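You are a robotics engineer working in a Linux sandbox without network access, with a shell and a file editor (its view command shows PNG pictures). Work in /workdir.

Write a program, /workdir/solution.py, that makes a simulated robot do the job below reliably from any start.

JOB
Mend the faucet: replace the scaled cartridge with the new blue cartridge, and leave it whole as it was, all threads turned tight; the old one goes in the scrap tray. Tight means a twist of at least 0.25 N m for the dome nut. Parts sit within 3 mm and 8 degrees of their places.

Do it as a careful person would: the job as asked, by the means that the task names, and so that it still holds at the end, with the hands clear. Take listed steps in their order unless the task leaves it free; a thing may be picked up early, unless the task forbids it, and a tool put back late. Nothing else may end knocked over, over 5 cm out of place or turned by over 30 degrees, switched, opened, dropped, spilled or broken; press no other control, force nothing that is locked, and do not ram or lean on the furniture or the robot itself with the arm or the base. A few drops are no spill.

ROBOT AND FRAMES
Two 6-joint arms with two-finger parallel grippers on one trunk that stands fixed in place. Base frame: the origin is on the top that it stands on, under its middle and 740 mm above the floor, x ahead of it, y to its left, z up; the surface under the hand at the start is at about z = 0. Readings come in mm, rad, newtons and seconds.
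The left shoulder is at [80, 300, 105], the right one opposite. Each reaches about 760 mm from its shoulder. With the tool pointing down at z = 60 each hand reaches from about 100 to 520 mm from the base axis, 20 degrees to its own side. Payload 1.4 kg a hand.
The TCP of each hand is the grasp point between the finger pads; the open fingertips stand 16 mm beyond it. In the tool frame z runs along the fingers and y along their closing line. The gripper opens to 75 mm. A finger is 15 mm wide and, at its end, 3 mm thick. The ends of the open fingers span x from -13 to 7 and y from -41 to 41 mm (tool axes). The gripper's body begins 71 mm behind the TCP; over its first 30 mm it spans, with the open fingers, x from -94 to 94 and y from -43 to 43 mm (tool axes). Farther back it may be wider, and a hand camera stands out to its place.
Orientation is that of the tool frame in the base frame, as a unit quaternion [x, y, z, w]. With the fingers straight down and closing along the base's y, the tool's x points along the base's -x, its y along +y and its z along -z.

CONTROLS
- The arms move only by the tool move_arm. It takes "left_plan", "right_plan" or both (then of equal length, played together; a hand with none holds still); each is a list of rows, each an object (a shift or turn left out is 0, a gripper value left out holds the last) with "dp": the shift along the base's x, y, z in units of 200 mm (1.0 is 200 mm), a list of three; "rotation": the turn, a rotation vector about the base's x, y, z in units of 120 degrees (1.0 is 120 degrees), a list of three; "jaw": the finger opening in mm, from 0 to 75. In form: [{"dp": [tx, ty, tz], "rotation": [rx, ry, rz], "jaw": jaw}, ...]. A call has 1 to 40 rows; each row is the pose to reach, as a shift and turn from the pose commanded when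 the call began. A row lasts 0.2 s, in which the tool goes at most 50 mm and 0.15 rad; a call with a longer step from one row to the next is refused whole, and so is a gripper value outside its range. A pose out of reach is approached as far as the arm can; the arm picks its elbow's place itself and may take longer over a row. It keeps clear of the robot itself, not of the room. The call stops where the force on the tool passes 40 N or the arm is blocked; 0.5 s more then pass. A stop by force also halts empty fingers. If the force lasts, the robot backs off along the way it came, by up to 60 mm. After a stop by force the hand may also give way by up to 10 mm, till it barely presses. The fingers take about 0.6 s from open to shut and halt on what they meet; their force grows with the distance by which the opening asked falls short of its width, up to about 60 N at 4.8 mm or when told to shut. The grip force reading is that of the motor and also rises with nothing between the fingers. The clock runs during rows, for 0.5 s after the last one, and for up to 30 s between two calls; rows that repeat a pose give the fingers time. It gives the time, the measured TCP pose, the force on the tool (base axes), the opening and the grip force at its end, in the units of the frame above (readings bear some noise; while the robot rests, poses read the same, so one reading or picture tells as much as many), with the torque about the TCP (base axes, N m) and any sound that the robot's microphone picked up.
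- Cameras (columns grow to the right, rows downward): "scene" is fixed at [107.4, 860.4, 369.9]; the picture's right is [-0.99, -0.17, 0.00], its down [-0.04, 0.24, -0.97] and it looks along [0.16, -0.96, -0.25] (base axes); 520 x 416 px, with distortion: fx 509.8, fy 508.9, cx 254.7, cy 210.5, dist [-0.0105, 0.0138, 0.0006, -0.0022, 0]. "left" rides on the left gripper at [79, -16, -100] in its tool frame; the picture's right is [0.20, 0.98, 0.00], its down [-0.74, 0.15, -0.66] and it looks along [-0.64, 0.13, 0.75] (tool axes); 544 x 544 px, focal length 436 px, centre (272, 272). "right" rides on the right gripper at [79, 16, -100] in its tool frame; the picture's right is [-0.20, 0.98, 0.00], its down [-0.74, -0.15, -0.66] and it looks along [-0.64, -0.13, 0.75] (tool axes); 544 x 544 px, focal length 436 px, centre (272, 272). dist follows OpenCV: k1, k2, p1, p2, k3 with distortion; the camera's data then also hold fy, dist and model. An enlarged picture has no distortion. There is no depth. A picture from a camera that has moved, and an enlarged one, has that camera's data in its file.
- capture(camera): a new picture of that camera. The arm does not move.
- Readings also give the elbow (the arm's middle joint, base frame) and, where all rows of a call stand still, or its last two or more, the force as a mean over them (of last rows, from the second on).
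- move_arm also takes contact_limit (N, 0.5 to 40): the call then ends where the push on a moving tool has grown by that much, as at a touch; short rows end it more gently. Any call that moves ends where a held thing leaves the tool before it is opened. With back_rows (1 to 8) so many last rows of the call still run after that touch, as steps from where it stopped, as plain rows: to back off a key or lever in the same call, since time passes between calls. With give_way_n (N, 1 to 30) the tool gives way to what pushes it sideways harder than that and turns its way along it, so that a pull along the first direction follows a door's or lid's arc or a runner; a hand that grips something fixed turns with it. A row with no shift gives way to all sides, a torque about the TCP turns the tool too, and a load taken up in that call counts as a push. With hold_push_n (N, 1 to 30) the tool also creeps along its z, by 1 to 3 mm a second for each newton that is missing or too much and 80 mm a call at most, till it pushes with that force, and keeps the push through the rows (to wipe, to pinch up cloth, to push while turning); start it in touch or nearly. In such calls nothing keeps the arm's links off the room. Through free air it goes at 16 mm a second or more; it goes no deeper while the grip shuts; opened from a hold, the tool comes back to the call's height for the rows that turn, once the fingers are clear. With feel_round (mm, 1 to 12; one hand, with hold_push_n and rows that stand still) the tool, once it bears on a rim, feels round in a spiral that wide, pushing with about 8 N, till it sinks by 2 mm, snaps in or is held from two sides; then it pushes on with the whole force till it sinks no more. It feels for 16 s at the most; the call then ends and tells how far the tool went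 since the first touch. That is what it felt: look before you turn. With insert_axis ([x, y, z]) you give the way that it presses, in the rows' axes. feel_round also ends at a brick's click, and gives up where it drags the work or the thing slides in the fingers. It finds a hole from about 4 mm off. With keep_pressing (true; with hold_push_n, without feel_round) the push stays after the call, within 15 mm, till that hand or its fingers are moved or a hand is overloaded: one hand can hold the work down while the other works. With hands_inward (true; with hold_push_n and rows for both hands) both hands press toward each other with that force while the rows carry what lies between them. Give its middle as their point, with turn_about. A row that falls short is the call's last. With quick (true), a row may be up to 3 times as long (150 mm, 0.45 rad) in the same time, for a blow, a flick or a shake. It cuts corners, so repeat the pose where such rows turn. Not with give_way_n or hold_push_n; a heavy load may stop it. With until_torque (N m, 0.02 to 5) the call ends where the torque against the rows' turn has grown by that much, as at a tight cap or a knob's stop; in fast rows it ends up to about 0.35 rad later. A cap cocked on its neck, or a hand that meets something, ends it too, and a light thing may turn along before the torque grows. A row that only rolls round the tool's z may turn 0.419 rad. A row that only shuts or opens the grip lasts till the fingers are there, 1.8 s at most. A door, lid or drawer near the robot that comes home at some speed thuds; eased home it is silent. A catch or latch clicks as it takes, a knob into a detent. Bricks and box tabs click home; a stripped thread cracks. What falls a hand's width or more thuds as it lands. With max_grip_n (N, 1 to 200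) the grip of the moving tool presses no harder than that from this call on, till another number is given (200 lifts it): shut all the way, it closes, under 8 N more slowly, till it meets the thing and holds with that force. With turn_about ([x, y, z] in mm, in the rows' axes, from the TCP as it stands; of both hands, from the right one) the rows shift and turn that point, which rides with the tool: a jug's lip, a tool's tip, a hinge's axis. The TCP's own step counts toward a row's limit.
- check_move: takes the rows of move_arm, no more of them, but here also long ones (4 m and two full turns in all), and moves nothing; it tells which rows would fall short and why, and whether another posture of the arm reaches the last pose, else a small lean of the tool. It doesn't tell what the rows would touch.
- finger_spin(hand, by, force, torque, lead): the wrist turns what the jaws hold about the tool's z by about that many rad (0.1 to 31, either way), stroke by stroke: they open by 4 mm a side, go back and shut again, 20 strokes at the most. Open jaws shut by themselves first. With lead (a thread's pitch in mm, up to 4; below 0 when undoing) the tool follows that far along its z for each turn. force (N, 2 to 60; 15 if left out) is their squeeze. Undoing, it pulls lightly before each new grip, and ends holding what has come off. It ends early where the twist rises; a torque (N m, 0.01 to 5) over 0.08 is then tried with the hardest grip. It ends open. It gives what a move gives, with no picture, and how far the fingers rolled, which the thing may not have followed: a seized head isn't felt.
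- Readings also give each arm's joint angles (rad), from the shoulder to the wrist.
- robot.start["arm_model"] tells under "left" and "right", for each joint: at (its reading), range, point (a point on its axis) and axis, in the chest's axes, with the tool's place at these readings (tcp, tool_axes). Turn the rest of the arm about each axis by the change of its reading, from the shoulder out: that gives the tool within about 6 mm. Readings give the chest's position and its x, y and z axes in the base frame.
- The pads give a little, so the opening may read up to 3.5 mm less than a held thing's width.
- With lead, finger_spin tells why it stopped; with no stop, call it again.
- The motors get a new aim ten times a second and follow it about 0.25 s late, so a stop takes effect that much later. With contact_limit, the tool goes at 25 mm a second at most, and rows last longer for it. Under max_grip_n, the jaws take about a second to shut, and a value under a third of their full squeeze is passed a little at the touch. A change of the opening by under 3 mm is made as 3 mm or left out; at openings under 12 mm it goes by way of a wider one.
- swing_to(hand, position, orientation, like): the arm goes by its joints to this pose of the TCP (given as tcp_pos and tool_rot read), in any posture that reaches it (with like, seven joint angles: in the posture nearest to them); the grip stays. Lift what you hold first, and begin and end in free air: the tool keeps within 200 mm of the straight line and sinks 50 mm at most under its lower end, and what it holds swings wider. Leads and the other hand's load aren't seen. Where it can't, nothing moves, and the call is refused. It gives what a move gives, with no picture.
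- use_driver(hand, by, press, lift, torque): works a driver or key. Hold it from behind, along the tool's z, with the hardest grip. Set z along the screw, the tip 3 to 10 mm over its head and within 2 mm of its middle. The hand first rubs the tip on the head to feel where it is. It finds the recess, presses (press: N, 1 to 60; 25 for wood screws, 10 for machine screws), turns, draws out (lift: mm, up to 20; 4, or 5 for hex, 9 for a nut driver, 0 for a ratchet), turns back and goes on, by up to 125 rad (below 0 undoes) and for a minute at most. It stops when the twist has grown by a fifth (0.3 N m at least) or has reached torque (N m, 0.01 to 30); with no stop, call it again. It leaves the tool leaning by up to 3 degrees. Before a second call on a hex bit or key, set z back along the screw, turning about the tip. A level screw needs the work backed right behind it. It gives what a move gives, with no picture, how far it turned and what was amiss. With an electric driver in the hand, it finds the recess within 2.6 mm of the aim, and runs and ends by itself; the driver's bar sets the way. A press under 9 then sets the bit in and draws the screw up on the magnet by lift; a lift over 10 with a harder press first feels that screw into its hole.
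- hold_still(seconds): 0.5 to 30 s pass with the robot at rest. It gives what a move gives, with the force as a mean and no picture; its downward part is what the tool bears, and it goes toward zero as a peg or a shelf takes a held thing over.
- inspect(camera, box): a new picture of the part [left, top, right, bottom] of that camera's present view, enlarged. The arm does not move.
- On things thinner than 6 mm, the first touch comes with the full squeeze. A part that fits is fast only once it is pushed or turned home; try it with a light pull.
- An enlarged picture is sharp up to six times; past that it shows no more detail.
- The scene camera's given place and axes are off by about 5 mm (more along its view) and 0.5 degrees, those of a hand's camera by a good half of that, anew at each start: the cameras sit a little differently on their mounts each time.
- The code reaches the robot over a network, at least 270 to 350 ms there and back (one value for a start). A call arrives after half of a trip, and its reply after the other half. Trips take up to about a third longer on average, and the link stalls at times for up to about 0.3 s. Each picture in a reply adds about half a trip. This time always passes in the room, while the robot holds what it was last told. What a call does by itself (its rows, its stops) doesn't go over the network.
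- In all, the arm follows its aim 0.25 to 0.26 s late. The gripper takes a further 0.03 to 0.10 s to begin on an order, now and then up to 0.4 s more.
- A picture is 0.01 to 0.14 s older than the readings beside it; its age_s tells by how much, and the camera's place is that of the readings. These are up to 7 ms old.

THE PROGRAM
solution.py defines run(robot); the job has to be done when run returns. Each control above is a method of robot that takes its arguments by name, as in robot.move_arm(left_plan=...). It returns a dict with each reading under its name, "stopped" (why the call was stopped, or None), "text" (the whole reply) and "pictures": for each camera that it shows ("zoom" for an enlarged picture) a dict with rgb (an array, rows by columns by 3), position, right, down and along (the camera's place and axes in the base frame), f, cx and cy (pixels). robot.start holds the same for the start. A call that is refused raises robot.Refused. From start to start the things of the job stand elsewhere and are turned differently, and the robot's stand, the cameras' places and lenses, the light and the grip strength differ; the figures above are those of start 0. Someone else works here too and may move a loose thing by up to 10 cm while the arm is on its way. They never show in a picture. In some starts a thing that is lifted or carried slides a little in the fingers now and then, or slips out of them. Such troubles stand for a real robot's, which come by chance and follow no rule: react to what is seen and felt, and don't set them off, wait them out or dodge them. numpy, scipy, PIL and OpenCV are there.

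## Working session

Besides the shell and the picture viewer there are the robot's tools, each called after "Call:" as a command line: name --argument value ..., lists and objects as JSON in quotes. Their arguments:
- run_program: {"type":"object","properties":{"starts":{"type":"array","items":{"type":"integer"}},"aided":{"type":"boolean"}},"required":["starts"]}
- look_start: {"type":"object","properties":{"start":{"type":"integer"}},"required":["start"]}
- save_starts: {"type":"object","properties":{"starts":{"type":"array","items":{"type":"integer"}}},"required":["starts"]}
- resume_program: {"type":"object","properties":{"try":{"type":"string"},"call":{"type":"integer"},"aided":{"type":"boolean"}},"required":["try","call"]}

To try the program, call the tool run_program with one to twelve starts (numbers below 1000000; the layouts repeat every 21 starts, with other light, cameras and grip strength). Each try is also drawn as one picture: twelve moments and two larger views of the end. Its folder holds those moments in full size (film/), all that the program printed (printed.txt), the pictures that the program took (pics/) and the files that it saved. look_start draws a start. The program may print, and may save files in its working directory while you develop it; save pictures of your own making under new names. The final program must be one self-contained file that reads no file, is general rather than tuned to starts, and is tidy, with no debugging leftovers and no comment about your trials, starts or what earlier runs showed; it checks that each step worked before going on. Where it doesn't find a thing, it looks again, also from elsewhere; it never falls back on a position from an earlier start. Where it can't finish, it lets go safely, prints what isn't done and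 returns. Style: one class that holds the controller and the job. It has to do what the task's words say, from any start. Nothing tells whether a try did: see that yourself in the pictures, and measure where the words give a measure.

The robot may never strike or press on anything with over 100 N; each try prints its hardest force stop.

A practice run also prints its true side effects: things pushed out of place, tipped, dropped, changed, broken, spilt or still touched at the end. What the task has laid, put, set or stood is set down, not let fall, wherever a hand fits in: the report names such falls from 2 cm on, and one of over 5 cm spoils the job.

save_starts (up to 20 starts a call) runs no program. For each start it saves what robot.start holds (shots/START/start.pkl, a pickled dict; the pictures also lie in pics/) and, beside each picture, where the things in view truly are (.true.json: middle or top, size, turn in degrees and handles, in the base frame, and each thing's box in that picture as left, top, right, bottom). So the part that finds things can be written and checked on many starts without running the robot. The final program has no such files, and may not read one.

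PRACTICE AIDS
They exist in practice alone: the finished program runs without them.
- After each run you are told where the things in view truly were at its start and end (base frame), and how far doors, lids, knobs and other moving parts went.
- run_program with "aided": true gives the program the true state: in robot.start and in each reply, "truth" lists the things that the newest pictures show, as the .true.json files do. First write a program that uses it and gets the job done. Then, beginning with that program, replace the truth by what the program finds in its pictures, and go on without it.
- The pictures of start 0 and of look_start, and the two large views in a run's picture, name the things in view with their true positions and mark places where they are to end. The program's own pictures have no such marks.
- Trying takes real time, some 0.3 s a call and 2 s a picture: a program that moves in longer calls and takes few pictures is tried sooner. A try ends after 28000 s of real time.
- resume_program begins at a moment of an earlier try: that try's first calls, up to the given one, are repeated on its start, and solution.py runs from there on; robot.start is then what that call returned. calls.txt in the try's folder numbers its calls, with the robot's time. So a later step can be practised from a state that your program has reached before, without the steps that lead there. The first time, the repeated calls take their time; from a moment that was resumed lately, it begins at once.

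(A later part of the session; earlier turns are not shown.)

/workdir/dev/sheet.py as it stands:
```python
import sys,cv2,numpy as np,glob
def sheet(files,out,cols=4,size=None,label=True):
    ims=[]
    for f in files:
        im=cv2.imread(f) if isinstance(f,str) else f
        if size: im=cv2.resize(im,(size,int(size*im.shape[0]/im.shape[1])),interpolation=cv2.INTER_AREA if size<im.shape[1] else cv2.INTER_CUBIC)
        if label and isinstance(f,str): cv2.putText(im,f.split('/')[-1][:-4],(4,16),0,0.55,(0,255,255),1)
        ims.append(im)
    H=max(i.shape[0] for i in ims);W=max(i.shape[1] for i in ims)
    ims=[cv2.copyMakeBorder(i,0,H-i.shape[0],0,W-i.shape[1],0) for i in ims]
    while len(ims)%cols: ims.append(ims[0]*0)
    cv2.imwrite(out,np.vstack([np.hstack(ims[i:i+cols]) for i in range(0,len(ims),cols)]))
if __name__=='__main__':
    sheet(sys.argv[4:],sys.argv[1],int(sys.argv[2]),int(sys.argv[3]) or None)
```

Call:
run_program --starts '[3,9]' --aided true

```text
start 3: the program ran to its end; ended at 61 s after 27 calls; force stops 0; side effects: none; picture: runs/018_start3/film.png
truly, at the start (base frame, mm): blue cartridge middle [443.0, 210.0, 33.0], turned 93.0 degrees; dome nut middle [315.0, 100.0, 108.0], turned -90.0 degrees; lever handle middle [282.0, 100.0, 138.0], turned -90.0 degrees; scrap top [248.0, -200.0, 4.0], turned -76.0 degrees; scrap tray middle [248.0, -200.0, 15.0], turned -76.0 degrees; leaflet middle [600.0, -29.0, 133.0], turned -85.0 degrees; pen pot middle [710.0, -450.0, 49.0], turned -90.0 degrees; tool box lid middle [699.0, 590.0, 167.0], turned to -0.0 degrees (shut 0.0, open 105.0); tool box middle [700.0, 590.0, 62.0], turned -90.0 degrees
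truly, at the end (base frame, mm): blue cartridge middle [443.0, 210.0, 33.0], turned 93.0 degrees; dome nut middle [315.0, 100.0, 108.0], turned -90.0 degrees; lever handle middle [282.0, 100.0, 138.0], turned -90.0 degrees; scrap top [248.0, -200.0, 4.0], turned -76.0 degrees; leaflet middle [600.0, -29.0, 133.0], turned -85.0 degrees; scrap tray middle [248.0, -200.0, 15.0], turned -76.0 degrees
truly, parts that move: tool box lid turns from 0 (shut) to 105 (open) degrees: -0 at the start, -0 to -0 on the way, -0 at the end
  sight 4 l True 329 0.66 [-3.7 -0.6 -2.  -0.3  0.9  0.1]
  sight 7 l True 364 0.81 [ 0.8 -1.4 -1.3  0.   0.2 -0.6]
  sight 9 l True 360 0.71 [-4.4  1.1 -1.5  0.4  0.4  0.4]
  sight 11 l True 269 0.59 [ 0.6  0.7  0.7  0.3 -0.3  0.3]
  sight 13 l True 294 0.62 [ 1.1  0.4  0.5 -0.2  0.1  0.1]
  spot 21 scrap tray True [(242, 0.79, 0.07)] err [  1.2 -10.1   0. ] yaw -180 tilt 0/0
  spot 23 new cartridge True [(202, 0.85, 0.04)] err [ 4.1  1.5 -0. ] yaw -8 tilt 0/0
[320.1 100.9   0. ] 0.5609116974367233 27

start 9: the program ran to its end; ended at 78 s after 31 calls; force stops 0; side effects: none; picture: runs/018_start9/film.png
truly, at the start (base frame, mm): blue cartridge middle [-2.0, 88.0, 33.0], turned -154.0 degrees; dome nut middle [215.0, -50.0, 108.0], turned -90.0 degrees; lever handle middle [182.0, -50.0, 138.0], turned -90.0 degrees; scrap tray middle [217.0, -230.0, 15.0], turned -70.0 degrees; leaflet middle [466.0, -174.0, 133.0], turned -89.0 degrees; tool box lid middle [599.0, 440.0, 167.0], turned to -0.0 degrees (shut 0.0, open 105.0); tool box middle [600.0, 440.0, 62.0], turned -90.0 degrees
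truly, at the end (base frame, mm): blue cartridge middle [-2.0, 88.0, 33.0], turned -154.0 degrees; dome nut middle [215.0, -50.0, 108.0], turned -90.0 degrees; lever handle middle [182.0, -50.0, 138.0], turned -90.0 degrees; scrap top [217.0, -230.0, 4.0], turned -70.0 degrees; leaflet middle [466.0, -174.0, 133.0], turned -89.0 degrees; scrap tray middle [217.0, -230.0, 15.0], turned -70.0 degrees
truly, parts that move: tool box lid turns from 0 (shut) to 105 (open) degrees: -0 at the start, -0 to -0 on the way, -0 at the end
  sight 6 r True 222 0.53 [-4.9 10.   5.5  2.7  1.4 -0.2]
  sight 9 r True 398 0.79 [ 1.   8.9  1.   0.3  0.4 -0.1]
  sight 11 r True 367 0.69 [-2.  -0.9 -1.2  0.   0.2  0.2]
  sight 13 r True 284 0.67 [ 1.9  1.2  1.6 -0.1 -0.2 -0.1]
  sight 15 r True 284 0.56 [-1.3  0.   0.5  0.1  0.   0.5]
  spot 17 scrap tray False [(132, 0.55, 0.1), (131, 0.54, 0.1), (132, 0.55, 0.1)] 
  spot 19 new cartridge False [(15, 0.06, 0.29), (11, 0.04, 0.28), (27, 0.1, 0.29)] 
  spot 21 scrap tray True [(230, 0.85, 0.09)] err [-2.4 -1.7  0. ] yaw 180 tilt 0/0
[211.1 -52.3   0. ] -0.9447441804917555 31
```

```bash
cd /workdir; python3 dev/sheet.py /tmp/a.png 5 320 runs/018_start9/pics/0{0[1-9],[1-9][0-9]}_{left,right}.png runs/018_start9/map.png 2>&1 | tail -1; ls runs/018_start9/pics/*.png | tr '\n' ' '; python3 dev/sheet.py /tmp/a.png 5 300 $(ls runs/018_start9/pics/*.png | grep -v '/000_') 
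```

```text
AttributeError: 'NoneType' object has no attribute 'shape'
runs/018_start9/pics/000_left.png runs/018_start9/pics/000_right.png runs/018_start9/pics/000_scene.png runs/018_start9/pics/005_left.png runs/018_start9/pics/007_right.png runs/018_start9/pics/012_right.png runs/018_start9/pics/015_right.png runs/018_start9/pics/017_right.png runs/018_start9/pics/020_right.png runs/018_start9/pics/022_right.png runs/018_start9/pics/025_right.png runs/018_start9/pics/028_right.png runs/018_start9/pics/030_right.png runs/018_start9/pics/033_right.png runs/018_start9/pics/035_right.png runs/018_start9/pics/038_right.png runs/018_start9/pics/041_right.png 
```

View /tmp/a.png

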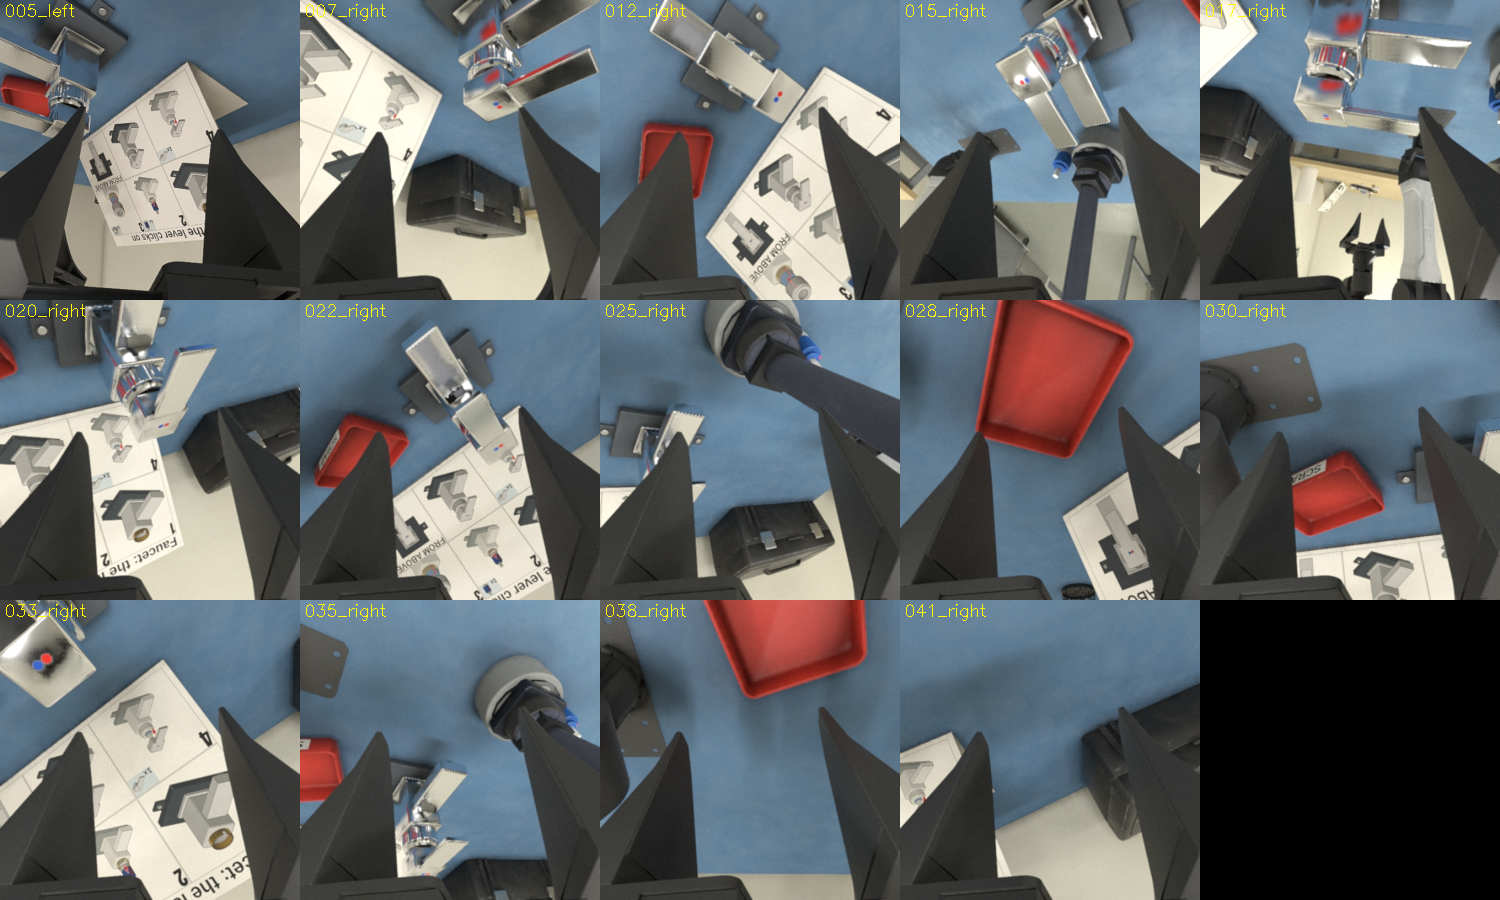

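```bash
cd /workdir && ls -la . src dev && wc -l src/*.py && cat src/a_geo.py
```

```text
.:
total 80
drwxr-xr-x  8 agent agent  4096 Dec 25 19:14 .
drwxr-xr-x 22 root  root   4096 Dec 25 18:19 ..
drwxr-xr-x  2 agent agent  4096 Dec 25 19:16 dev
drwxr-xr-x  2 agent agent  4096 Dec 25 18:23 pics
drwxr-xr-x 25 agent agent  4096 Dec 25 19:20 runs
drwxr-xr-x 22 agent agent  4096 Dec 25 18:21 shots
-rw-r--r--  1 agent agent 45597 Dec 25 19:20 solution.py
drwxr-xr-x  2 agent agent  4096 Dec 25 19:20 src
drwxr-xr-x  3 agent agent  4096 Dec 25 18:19 start0

dev:
total 156
drwxr-xr-x 2 agent agent  4096 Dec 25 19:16 .
drwxr-xr-x 8 agent agent  4096 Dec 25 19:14 ..
-rw-r--r-- 1 agent agent  4367 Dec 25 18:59 b1.py
-rw-r--r-- 1 agent agent  3060 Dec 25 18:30 ba0.py
-rw-r--r-- 1 agent agent 16358 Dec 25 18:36 cal0.pkl
-rw-r--r-- 1 agent agent  8612 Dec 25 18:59 core1.py
-rw-r--r-- 1 agent agent   612 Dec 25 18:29 crop.py
-rw-r--r-- 1 agent agent   881 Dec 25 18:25 e1.py
-rw-r--r-- 1 agent agent   809 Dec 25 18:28 e2.py
-rw-r--r-- 1 agent agent   889 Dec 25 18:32 e3.py
-rw-r--r-- 1 agent agent  2011 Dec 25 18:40 e4.py
-rw-r--r-- 1 agent agent  1583 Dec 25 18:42 e5.py
-rw-r--r-- 1 agent agent  1341 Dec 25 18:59 e6.py
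-rw-r--r-- 1 agent agent   999 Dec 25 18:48 e7.py
-rw-r--r-- 1 agent agent  1999 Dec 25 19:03 e8.py
-rw-r--r-- 1 agent agent   409 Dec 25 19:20 e9.py
-rw-r--r-- 1 agent agent  1523 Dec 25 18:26 kin.py
-rw-r--r-- 1 agent agent  2412 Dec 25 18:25 lib0.py
-rw-r--r-- 1 agent agent  3003 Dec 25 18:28 lib1.py
-rw-r--r-- 1 agent agent  1432 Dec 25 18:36 refine.py
-rw-r--r-- 1 agent agent   824 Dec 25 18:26 sheet.py
-rw-r--r-- 1 agent agent  1087 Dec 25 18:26 t1.py
-rw-r--r-- 1 agent agent   963 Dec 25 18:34 t2.py
-rw-r--r-- 1 agent agent  2968 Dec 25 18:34 t3.py
-rw-r--r-- 1 agent agent  1353 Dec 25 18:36 t4.py
-rw-r--r-- 1 agent agent  2191 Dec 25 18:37 t5.py
-rw-r--r-- 1 agent agent  1352 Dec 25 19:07 t6.py
-rw-r--r-- 1 agent agent  1084 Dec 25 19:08 t7.py
-rw-r--r-- 1 agent agent  1195 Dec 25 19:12 t8.py
-rw-r--r-- 1 agent agent   491 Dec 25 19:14 t9.py
-rw-r--r-- 1 agent agent 11562 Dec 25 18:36 vis.py

src:
total 60
drwxr-xr-x 2 agent agent  4096 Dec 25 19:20 .
drwxr-xr-x 8 agent agent  4096 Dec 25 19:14 ..
-rw-r--r-- 1 agent agent  7211 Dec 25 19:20 a_geo.py
-rw-r--r-- 1 agent agent 10953 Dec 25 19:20 b_vis.py
-rw-r--r-- 1 agent agent 18486 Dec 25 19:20 c_core.py
-rw-r--r-- 1 agent agent  5168 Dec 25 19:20 d_job.py
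-rw-r--r-- 1 agent agent  3370 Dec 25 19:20 z_dbg.py
  181 src/a_geo.py
  213 src/b_vis.py
  353 src/c_core.py
   96 src/d_job.py
   48 src/z_dbg.py
  891 total
"""Replace the cartridge of a single-lever faucet, using the hand cameras and the give of the joints.

Lengths are in mm, angles in degrees unless they are joint angles, and poses are 4 x 4 matrices.
"""
from collections import namedtuple
from types import SimpleNamespace

import cv2
import numpy as np
from scipy.ndimage import map_coordinates
from scipy.optimize import least_squares
from scipy.spatial.transform import Rotation

# ---------------------------------------------------------------- poses


def pose(p=(0, 0, 0), R=np.eye(3)):
    T = np.eye(4)
    T[:3, :3], T[:3, 3] = R, p
    return T


def inv(T):
    return pose(-T[:3, :3].T @ T[:3, 3], T[:3, :3].T)


def apply(T, X):
    return np.asarray(X, float) @ T[:3, :3].T + T[:3, 3]


def twist(x):
    return pose(x[:3], cv2.Rodrigues(np.array(x[3:], float))[0])


def untwist(T):
    return np.r_[T[:3, 3], cv2.Rodrigues(np.ascontiguousarray(T[:3, :3]))[0].ravel()]


def spin(axis, angle):
    return twist(np.r_[0, 0, 0, np.radians(angle) * np.eye(3)['xyz'.index(axis)]])


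def up(height):
    return pose((0, 0, height))


def gap(A, B):
    """Shift and turn (rad) from pose B to pose A, in the outer frame."""
    return np.r_[A[:3, 3] - B[:3, 3], untwist(A @ inv(B))[3:]]


def between(A, B, share):
    g = gap(B, A) * share
    return pose(A[:3, 3] + g[:3], twist(g)[:3, :3] @ A[:3, :3])


def heading(v):
    return np.degrees(np.arctan2(v[1], v[0]))


def tilt(T):
    return np.degrees(np.arccos(np.clip(T[2, 2], -1, 1)))


def wrap(angle):
    return (angle + 180) % 360 - 180


def levelled(T, z=0):
    """T stood upright at the level z."""
    return pose((T[0, 3], T[1, 3], z)) @ spin('z', heading(T[:3, 0]))


def pointing(p, yaw=0, pitch=0):
    """Tool at p with the fingers down, pitched about their closing line so that they point toward yaw."""
    return pose(p) @ spin('z', yaw) @ spin('y', 180 - pitch)


def leaned(T, toward, angle):
    """T turned about its own origin so that what pointed down points a little toward that heading."""
    return pose(T[:3, 3]) @ spin('z', toward) @ spin('y', -angle) @ spin('z', -toward) @ pose(R=T[:3, :3])


# ---------------------------------------------------------------- shapes of the things
# A tone is the log of blue over red, less that of the table. Upright chrome mirrors the table.

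TABLE, GREY, SHINE, WHITE, BLUE, RED, BRASS, SCALE = 0.0, -0.33, -0.55, -0.5, 0.8, -1.7, -1.9, -1.1
Solid = namedtuple('Solid', 'round centre half top side fillet')


def box(x0, x1, y, z0, z1, top, side=None, fillet=0):
    centre, half = np.array([x0 + x1, 0, z0 + z1]) / 2, np.array([x1 - x0, 2 * y, z1 - z0]) / 2
    return Solid(False, centre, half, top, top if side is None else side, fillet)


def disc(r, z0, z1, top, side=None, fillet=0, x=0, y=0):
    centre, half = np.array([x, y, (z0 + z1) / 2]), np.array([r, r, (z1 - z0) / 2])
    return Solid(True, centre, half, top, top if side is None else side, fillet)


def cartridge_shape(pale, body):
    return [disc(17.5, 0, 9, pale), disc(17.5, 9, 38, body, fillet=1), disc(12, 38, 44, body, fillet=1),
            box(-4.5, 4.5, 4.5, 44, 66, pale), box(-20.5, -17, 2.5, 21, 29, RED), box(-17.7, -12, 2.5, 29, 38.1, RED)]


# Every part has its origin at the foot of its axis; the spout, the lever's blade and the key face -x.
BODY = [box(-50.1, 50.1, 60, 0.7, 9.4, GREY), box(-12.1, 12.1, 82.4, 0.7, 1.2, GREY),
        box(-25.9, 25.9, 25.9, 10, 45, GREY), box(-25.9, 25.9, 25.9, 45, 92.4, SHINE, TABLE, 3),
        box(-119.1, -25.9, 20.4, 57, 73.1, SHINE, TABLE, 3.2), disc(21, 92.4, 105.5, BRASS),
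        disc(5.6, 1.2, 4.6, SHINE, GREY, y=72.4), disc(5.6, 1.2, 4.6, SHINE, GREY, y=-72.4)]
LEVER = [box(-22.6, 22.6, 22.6, 0, 26.1, SHINE, TABLE, 3.6), box(-89.1, -22.6, 15.4, 19, 26.1, SHINE, TABLE, 2.4),
         disc(2.3, 26.2, 26.5, RED, x=-4.1, y=3.1), disc(2.3, 26.2, 26.5, BLUE, x=-4.1, y=-3.1)]
NUT = [disc(24.5, 0, 26, SHINE, TABLE, 6), disc(13.5, 26, 26.1, TABLE)]
TRAY = [box(-65, 65, 50, 0, 30, RED)]
POLE = [(pose(), [disc(50, 0, 50, GREY), disc(38, 50, 105, GREY)]),
        (pose((-5, 0, 100)) @ spin('y', -19.5), [disc(20, 0, 480, GREY)])]


def cast(solids, eye, rays):
    """Depth and tone of the first solid that each ray from the eye meets."""
    depth, tone = np.full(len(rays), np.inf), np.zeros(len(rays))
    d = np.where(np.abs(rays) < 1e-9, 1e-9, rays)
    for s in solids:
        e = eye - s.centre
        a, b = (-s.half - e) / d, (s.half - e) / d
        low, high = np.minimum(a, b), np.maximum(a, b)
        if s.round:
            A, B = d[:, 0] ** 2 + d[:, 1] ** 2, d[:, :2] @ e[:2]
            D = B * B - A * (e[:2] @ e[:2] - s.half[0] ** 2)
            root = np.sqrt(np.maximum(D, 0))
            enter, leave = np.where(D > 0, (-B - root) / A, np.inf), (root - B) / A
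        else:
            enter, leave = low[:, :2].max(1), high[:, :2].min(1)
        t = np.maximum(enter, low[:, 2])
        hit = (t < np.minimum(leave, high[:, 2])) & (t > 0) & (t < depth)
        depth[hit], tone[hit] = t[hit], np.where(low[:, 2] >= enter, s.top, s.side)[hit]
    return depth, tone


def distance(solids, X):
    """Distance of each point from the nearest solid, below zero inside."""
    nearest = np.full(len(X), np.inf)
    for s in solids:
        e = np.abs(X - s.centre)
        if s.round:
            e = np.c_[np.hypot(e[:, 0], e[:, 1]), np.zeros(len(e)), e[:, 2]]
        e = e - s.half
        nearest = np.minimum(nearest, np.linalg.norm(np.maximum(e, 0), axis=1) + np.minimum(e.max(1), 0))
    return nearest


def outline(solids, eye, spacing):
    """Points on the solids' edges and flanks, the edges' directions, and the points moved onto the fillets."""
    points, ways, rounded = [], [], []
    for s in solids:
        lines, unit, along = [], [], []
        if s.round:
            a = np.linspace(0, 2 * np.pi, max(12, int(6.3 * s.half[0] / spacing)), endpoint=False)
            for z in (-1, 1):
                unit.append(np.c_[np.cos(a), np.sin(a), z + 0 * a])
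                along.append(np.c_[-np.sin(a), np.cos(a), 0 * a])
            e = eye - s.centre
            for side in (-1, 1) if np.hypot(e[0], e[1]) > s.half[0] else ():
                a = np.arctan2(e[1], e[0]) + side * np.arccos(s.half[0] / np.hypot(e[0], e[1]))
                lines.append((np.array([np.cos(a), np.sin(a), 0]), 2))
        else:
            lines = [(np.roll([0, u, v], i), i) for i in range(3) for u in (-1, 1) for v in (-1, 1)]
        for middle, i in lines:
            if s.half[i] > 1.75:
                t = np.linspace(-1, 1, max(int(2 * s.half[i] / spacing), 2)) * (1 - 1.5 / s.half[i])
                unit.append(middle + np.outer(t, np.eye(3)[i]))
                along.append(np.tile(np.eye(3)[i], (len(t), 1)))
        unit = np.vstack(unit)
        X = s.centre + unit * s.half
        out = (unit if s.round else np.trunc(unit)) * (1, 1, 0)
        a = (np.arctan2(((eye - X) * out).sum(1), (eye - X)[:, 2]) + 1.8)[:, None] / 2
        rounded.append(X + s.fillet * (unit[:, 2:] == 1) * ((np.sin(a) - 1) * out + (np.cos(a) - 1) * (0, 0, 1)))
        points.append(X)
        ways += along
    return np.vstack(points), np.vstack(ways), np.vstack(rounded)
```

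```bash
cd /workdir && cat src/b_vis.py
```

```text
# ---------------------------------------------------------------- pictures

MOUNT = {'left': twist(np.array([78.8, -16.3, -100.1, -0.5991, -0.4883, 1.304])),
         'right': twist(np.array([78.8, 16.3, -100.1, -0.5152, -0.6332, 1.6901]))}
FINGER = np.array([[6.7, 25.4, -55.0], [6.3, 7.6, -11.5], [6.2, 2.7, 16.4], [4.5, 0.6, 17.2],
                   [-6.7, -0.4, 14.4], [-50.0, 2.2, -34.3]])
REACHES = (12, 8, 5, 3, 2.5, 2.5)
SWAY = np.array([-16, -8, 0, 8, 16])
FINGER_EDGES = [(0.45, 0.92, 8), (0.15, 0.85, 7), (0.4, 0.6, 2), (0.35, 0.65, 3), (0.15, 0.9, 10)]


def make_view(picture):
    logs = np.log(picture['rgb'].astype(np.float32) + 4)
    tone = logs[..., 2] - logs[..., 0]
    table = tone[(tone > 0.2) & (tone < 0.75)]
    return SimpleNamespace(rgb=picture['rgb'], f=picture['f'], centre=np.array([picture['cx'], picture['cy']]) - 0.5,
                           tone=cv2.GaussianBlur(tone - (np.median(table) if table.size else 0.4), (0, 0), 0.7))


def project(view, X):
    return view.f * X[..., :2] / np.maximum(X[..., 2:], 1e-3) + view.centre


def rays(view, u):
    return np.c_[(u - view.centre) / view.f, np.ones(len(u))]


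def on_plane(view, u, z):
    """Where the rays through these pixels meet the level z."""
    d = rays(view, np.atleast_2d(u)) @ view.camera[:3, :3].T
    return view.camera[:3, 3] + d * (z - view.camera[2, 3]) / np.minimum(d[:, 2:], -1e-3)


def lookup(view, image, u):
    """The image's values at these pixels, and which of them show the room rather than the hand."""
    inside = (u > 3).all(-1) & (u < np.array(image.shape[1::-1]) - 4).all(-1)
    i = np.where(inside[..., None], u, 0).round().astype(int)
    return image[i[..., 1], i[..., 0]], inside & view.free[i[..., 1], i[..., 0]]


def past_fingers(view, mount, jaw):
    """Mask of the pixels that the gripper does not cover."""
    tip = np.vstack([FINGER[1:], [6.5, 0, -12]])
    root = np.vstack([FINGER[:2], [6.5, 0, -12], [-80, 2, -68], [7, 1, -72], [7, 27, -72]])
    hulls = [X * (1, side, 1) + (0, side * jaw / 2, 0) for side in (-1, 1) for X in (tip, root)]
    hulls.append([(x, y, z) for x in (-80, 9) for y in (-70, 70) for z in (-66, -100)])
    mask = np.zeros(view.tone.shape, np.uint8)
    for X in hulls:
        cv2.fillConvexPoly(mask, cv2.convexHull(project(view, apply(inv(mount), X)).round().astype(np.int32)), 1)
    return cv2.dilate(mask, np.ones((11, 11), np.uint8)) == 0


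def render(view, scene, u):
    """Depth and tone at these pixels of a scene: a list of poses in the camera's frame with their solids."""
    d = rays(view, u)
    depth, tone = np.full(len(d), np.inf), np.zeros(len(d))
    for T, solids in scene:
        z, t = cast(solids, inv(T)[:3, 3], d @ T[:3, :3])
        tone, depth = np.where(z < depth, t, tone), np.minimum(z, depth)
    return depth, tone


def across(view, T, X, ways):
    """Pixels of edge points and the unit normals of the edges there."""
    u = project(view, apply(T, X))
    t = project(view, apply(T, X + 0.1 * ways)) - u
    return u, t[:, ::-1] * (1, -1) / (np.linalg.norm(t, axis=1)[:, None] + 1e-9)


def visible_edges(view, solids, T, others):
    """Model points that should show as a step in tone, with the step's direction and size."""
    X, ways, rounded = outline(solids, inv(T)[:3, 3], 2.5 if len(solids) > len(BODY) - 1 else 1.5)
    u, normal = across(view, T, X, ways)
    z = apply(T, X)[:, 2]
    keep = (z > 20) & lookup(view, view.tone, u)[1]
    u, normal, z, rounded = u[keep], normal[keep], z[keep], rounded[keep]
    probes = np.vstack([u + k * normal for k in (-3, -0.7, 0, 0.7, 3)])
    depth, tone = (x.reshape(5, -1) for x in render(view, [(T, solids)] + others, probes))
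    step = tone[3] - tone[1]
    keep = (depth[2] > z - 0.3) & (np.abs(step) > 0.2) & ((tone[4] - tone[0]) * step > 0.5 * step ** 2)
    return rounded[keep], normal[keep], step[keep]


def find_steps(image, u, normal, step, reach):
    """The nearest clear step of the right sign along each normal, and whether there is one."""
    s = np.arange(-reach - 1.5, reach + 1.6, 0.5)
    P = (u[:, None, None] + s[:, None, None] * normal[:, None, None]
         + np.array([-1.2, 0, 1.2])[:, None] * (normal[:, ::-1] * (1, -1))[:, None, None])
    profile = map_coordinates(image, [P[..., 1], P[..., 0]], order=1, mode='nearest').mean(2)
    slope = (profile[:, 4:] - profile[:, :-4]) / step[:, None]
    mid, s = slope[:, 1:-1], s[3:-3]
    score = np.where((mid >= slope[:, :-2]) & (mid >= slope[:, 2:]), np.minimum(mid, 0.45), 0)
    i, k = np.arange(len(u)), (score * (1 - 0.5 * (s / reach) ** 2)).argmax(1)
    a, b, c = slope[i, k], slope[i, k + 1], slope[i, k + 2]
    offset = s[k] + np.clip(0.25 * (a - c) / np.minimum(a - 2 * b + c, -1e-9), -0.5, 0.5)
    return u + offset[:, None] * normal, score[i, k] > 0.16


def align(view, image, edges, T, spread, reaches, prior=None, about=np.eye(4)):
    """Refine the pose T of a model in the camera's frame so that its edges meet those of the image.

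    edges(T) lists the model's edges; spread is how far the pose may lie from the prior, along and round
    the axes of the frame about, which is given in the model.
    """
    prior = T if prior is None else prior
    R, p = about[:3, :3].T, about[:3, 3]
    A = np.block([[R, R @ np.cross(np.eye(3), p).T], [0 * R, R]]) / np.asarray(spread, float)[:, None]
    stiffness = A.T @ A
    for reach in reaches:
        X, normal, step = edges(T)
        if len(X) < 8:
            return SimpleNamespace(pose=T, count=0, share=0.0)
        seen, found = find_steps(image, project(view, apply(T, X)), normal, step, reach)
        for i in range(4):
            Y = apply(T, X)
            miss = ((seen - project(view, Y)) * normal).sum(1)
            G = np.c_[normal, -(normal * Y[:, :2]).sum(1) / Y[:, 2]] * (view.f / Y[:, 2:]) @ T[:3, :3]
            J = np.c_[G, np.cross(X, G)]
            weight = found / (1 + (miss / max(0.7, reach / 2 ** i)) ** 2) ** 2 / 1.5 ** 2
            H = J.T @ (weight[:, None] * J)
            T = T @ twist(np.linalg.solve(H + stiffness, J.T @ (weight * miss) - stiffness @ untwist(inv(prior) @ T)))
    good = found & (np.abs(miss) < 1.2)
    return SimpleNamespace(pose=T, information=H, count=int(good.sum()), share=good.mean(), points=X, good=good)


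def fit(view, solids, T, spread, others=(), reaches=REACHES, about=np.eye(4)):
    """Fit a thing near the pose T in the room; others are things that may hide it or stand behind it."""
    seen = inv(view.camera)
    others = [(seen @ P, S) for P, S in others]
    result = align(view, view.tone, lambda P: visible_edges(view, solids, P, others), seen @ T, spread, reaches,
                   about=about)
    result.pose = view.camera @ result.pose
    return result


def mismatch(view, solids, T, others=()):
    """How badly the tones in and around a thing at T disagree with the picture, from 0 to 1."""
    seen = inv(view.camera)
    corners = np.vstack([s.centre + s.half * (x, y, z) for s in solids for x in (-1.2, 1.2) for y in (-1.2, 1.2)
                         for z in (-1, 1)])
    u = project(view, apply(seen @ T, corners))
    u = np.stack(np.meshgrid(*np.linspace(u.min(0), u.max(0), 36).T), -1).reshape(-1, 2)
    tone, free = lookup(view, view.tone, u)
    if free.mean() < 0.4:
        return 1.0
    model = render(view, [(seen @ P, S) for P, S in [(T, solids), *others]], u[free])[1]
    return np.mean(np.minimum(((tone[free] - model) / 0.7) ** 2, 1))


def blobs(view, mask):
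    """Pixel lists of the mask's patches, largest first."""
    count, labels, stats, _ = cv2.connectedComponentsWithStats((mask & view.free).astype(np.uint8))
    order = 1 + np.argsort(-stats[1:count, cv2.CC_STAT_AREA])
    return [np.argwhere(labels == i)[:, ::-1] for i in order[:40] if stats[i, cv2.CC_STAT_AREA] > 3]


def true_size(view, patch, z):
    """Middle of a patch of pixels that lies at the level z, and its area across the line of sight."""
    middle = on_plane(view, patch.mean(0), z)[0]
    return middle, len(patch) * (apply(inv(view.camera), middle)[2] / view.f) ** 2


def guess_by_dots(view, z):
    """Possible poses of a level lever whose foot is at the level z, from its red and its blue dot."""
    turns = np.arange(0, 360, 10)
    ring = 6.2 * np.c_[np.cos(np.radians(turns)), np.sin(np.radians(turns)), 0 * turns]
    for patch in blobs(view, view.tone < -1.0):
        red, area = true_size(view, patch, z + 26.5)
        tone = lookup(view, view.tone, project(view, apply(inv(view.camera), red + ring)))[0]
        if 3 < area < 45 and tone.max() > 0.1:
            for yaw in turns[np.convolve(np.r_[tone[-2:], tone, tone[:2]], np.ones(5), 'valid').argmax()] + SWAY:
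                yield pose(red) @ spin('z', yaw + 90) @ pose((4.1, -3.1, -26.5))


def guess_by_ring(view, z):
    """Possible poses of the nut with its foot at the level z, from the bright ring of its top."""
    steps = np.arange(-360, 360, 2.0)
    X = on_plane(view, view.centre * (1, 0.6), z + 25) + np.stack(np.meshgrid(steps, steps, [0]), -1)[:, :, 0]
    tone, free = lookup(view, view.tone, project(view, apply(inv(view.camera), X)))
    metal = np.where(free, np.clip(tone / GREY, 0, 1), 0.3).astype(np.float32)
    r = np.hypot(*np.mgrid[-32:33:2, -32:33:2])
    bands = [(1, (r > 15) & (r < 21)), (-1, (r > 26) & (r < 32)), (-0.5, r < 10)]
    score = cv2.filter2D(metal, -1, sum(weight * band / band.sum() for weight, band in bands))
    peaks = np.argwhere((score > 0.25) & (score == cv2.dilate(score, np.ones((15, 15)))))
    for i, k in sorted(peaks, key=lambda p: -score[tuple(p)])[:4]:
        yield pose(X[i, k] - (0, 0, 25))


def guess_by_patch(view, mask, z, areas, turns):
    """Possible poses of an upright thing whose coloured part has its middle at the level z."""
    for patch in blobs(view, mask)[:4]:
        middle, area = true_size(view, patch, z)
        if areas[0] < area < areas[1]:
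            yield from (pose(middle * (1, 1, 0)) @ spin('z', yaw) for yaw in turns)


def fit_mount(picture, hand, jaw):
    """The camera's true place on the gripper, from the outlines of the open fingers."""
    view, blue = make_view(picture), picture['rgb'][..., 2].astype(np.float32)
    image = cv2.GaussianBlur(blue / np.median(blue[:200]), (0, 0), 0.7)
    X, ways = [], []
    for side in (-1, 1):
        corner = FINGER * (1, side, 1) + (0, side * jaw / 2, 0)
        for a, b, marks in zip(corner, corner[1:], FINGER_EDGES):
            X += [a + t * (b - a) for t in np.linspace(*marks)]
            ways += [side * (a - b) / 10] * marks[2]
    X, ways, nominal = np.array(X), np.array(ways), inv(MOUNT[hand])
    fits = [align(view, image, lambda T: (X, across(view, T, X, ways)[1], np.full(len(X), 0.6)),
                  pose((x, y, 0)) @ nominal, [4.5] * 3 + [0.0075] * 3, (16, 10, 6, 4, 2.5, 2.5), nominal)
            for x, y in ((0, 0), (5, 0), (-5, 0), (0, 5), (0, -5))]
    return inv(max(fits, key=lambda f: f.count).pose)
```

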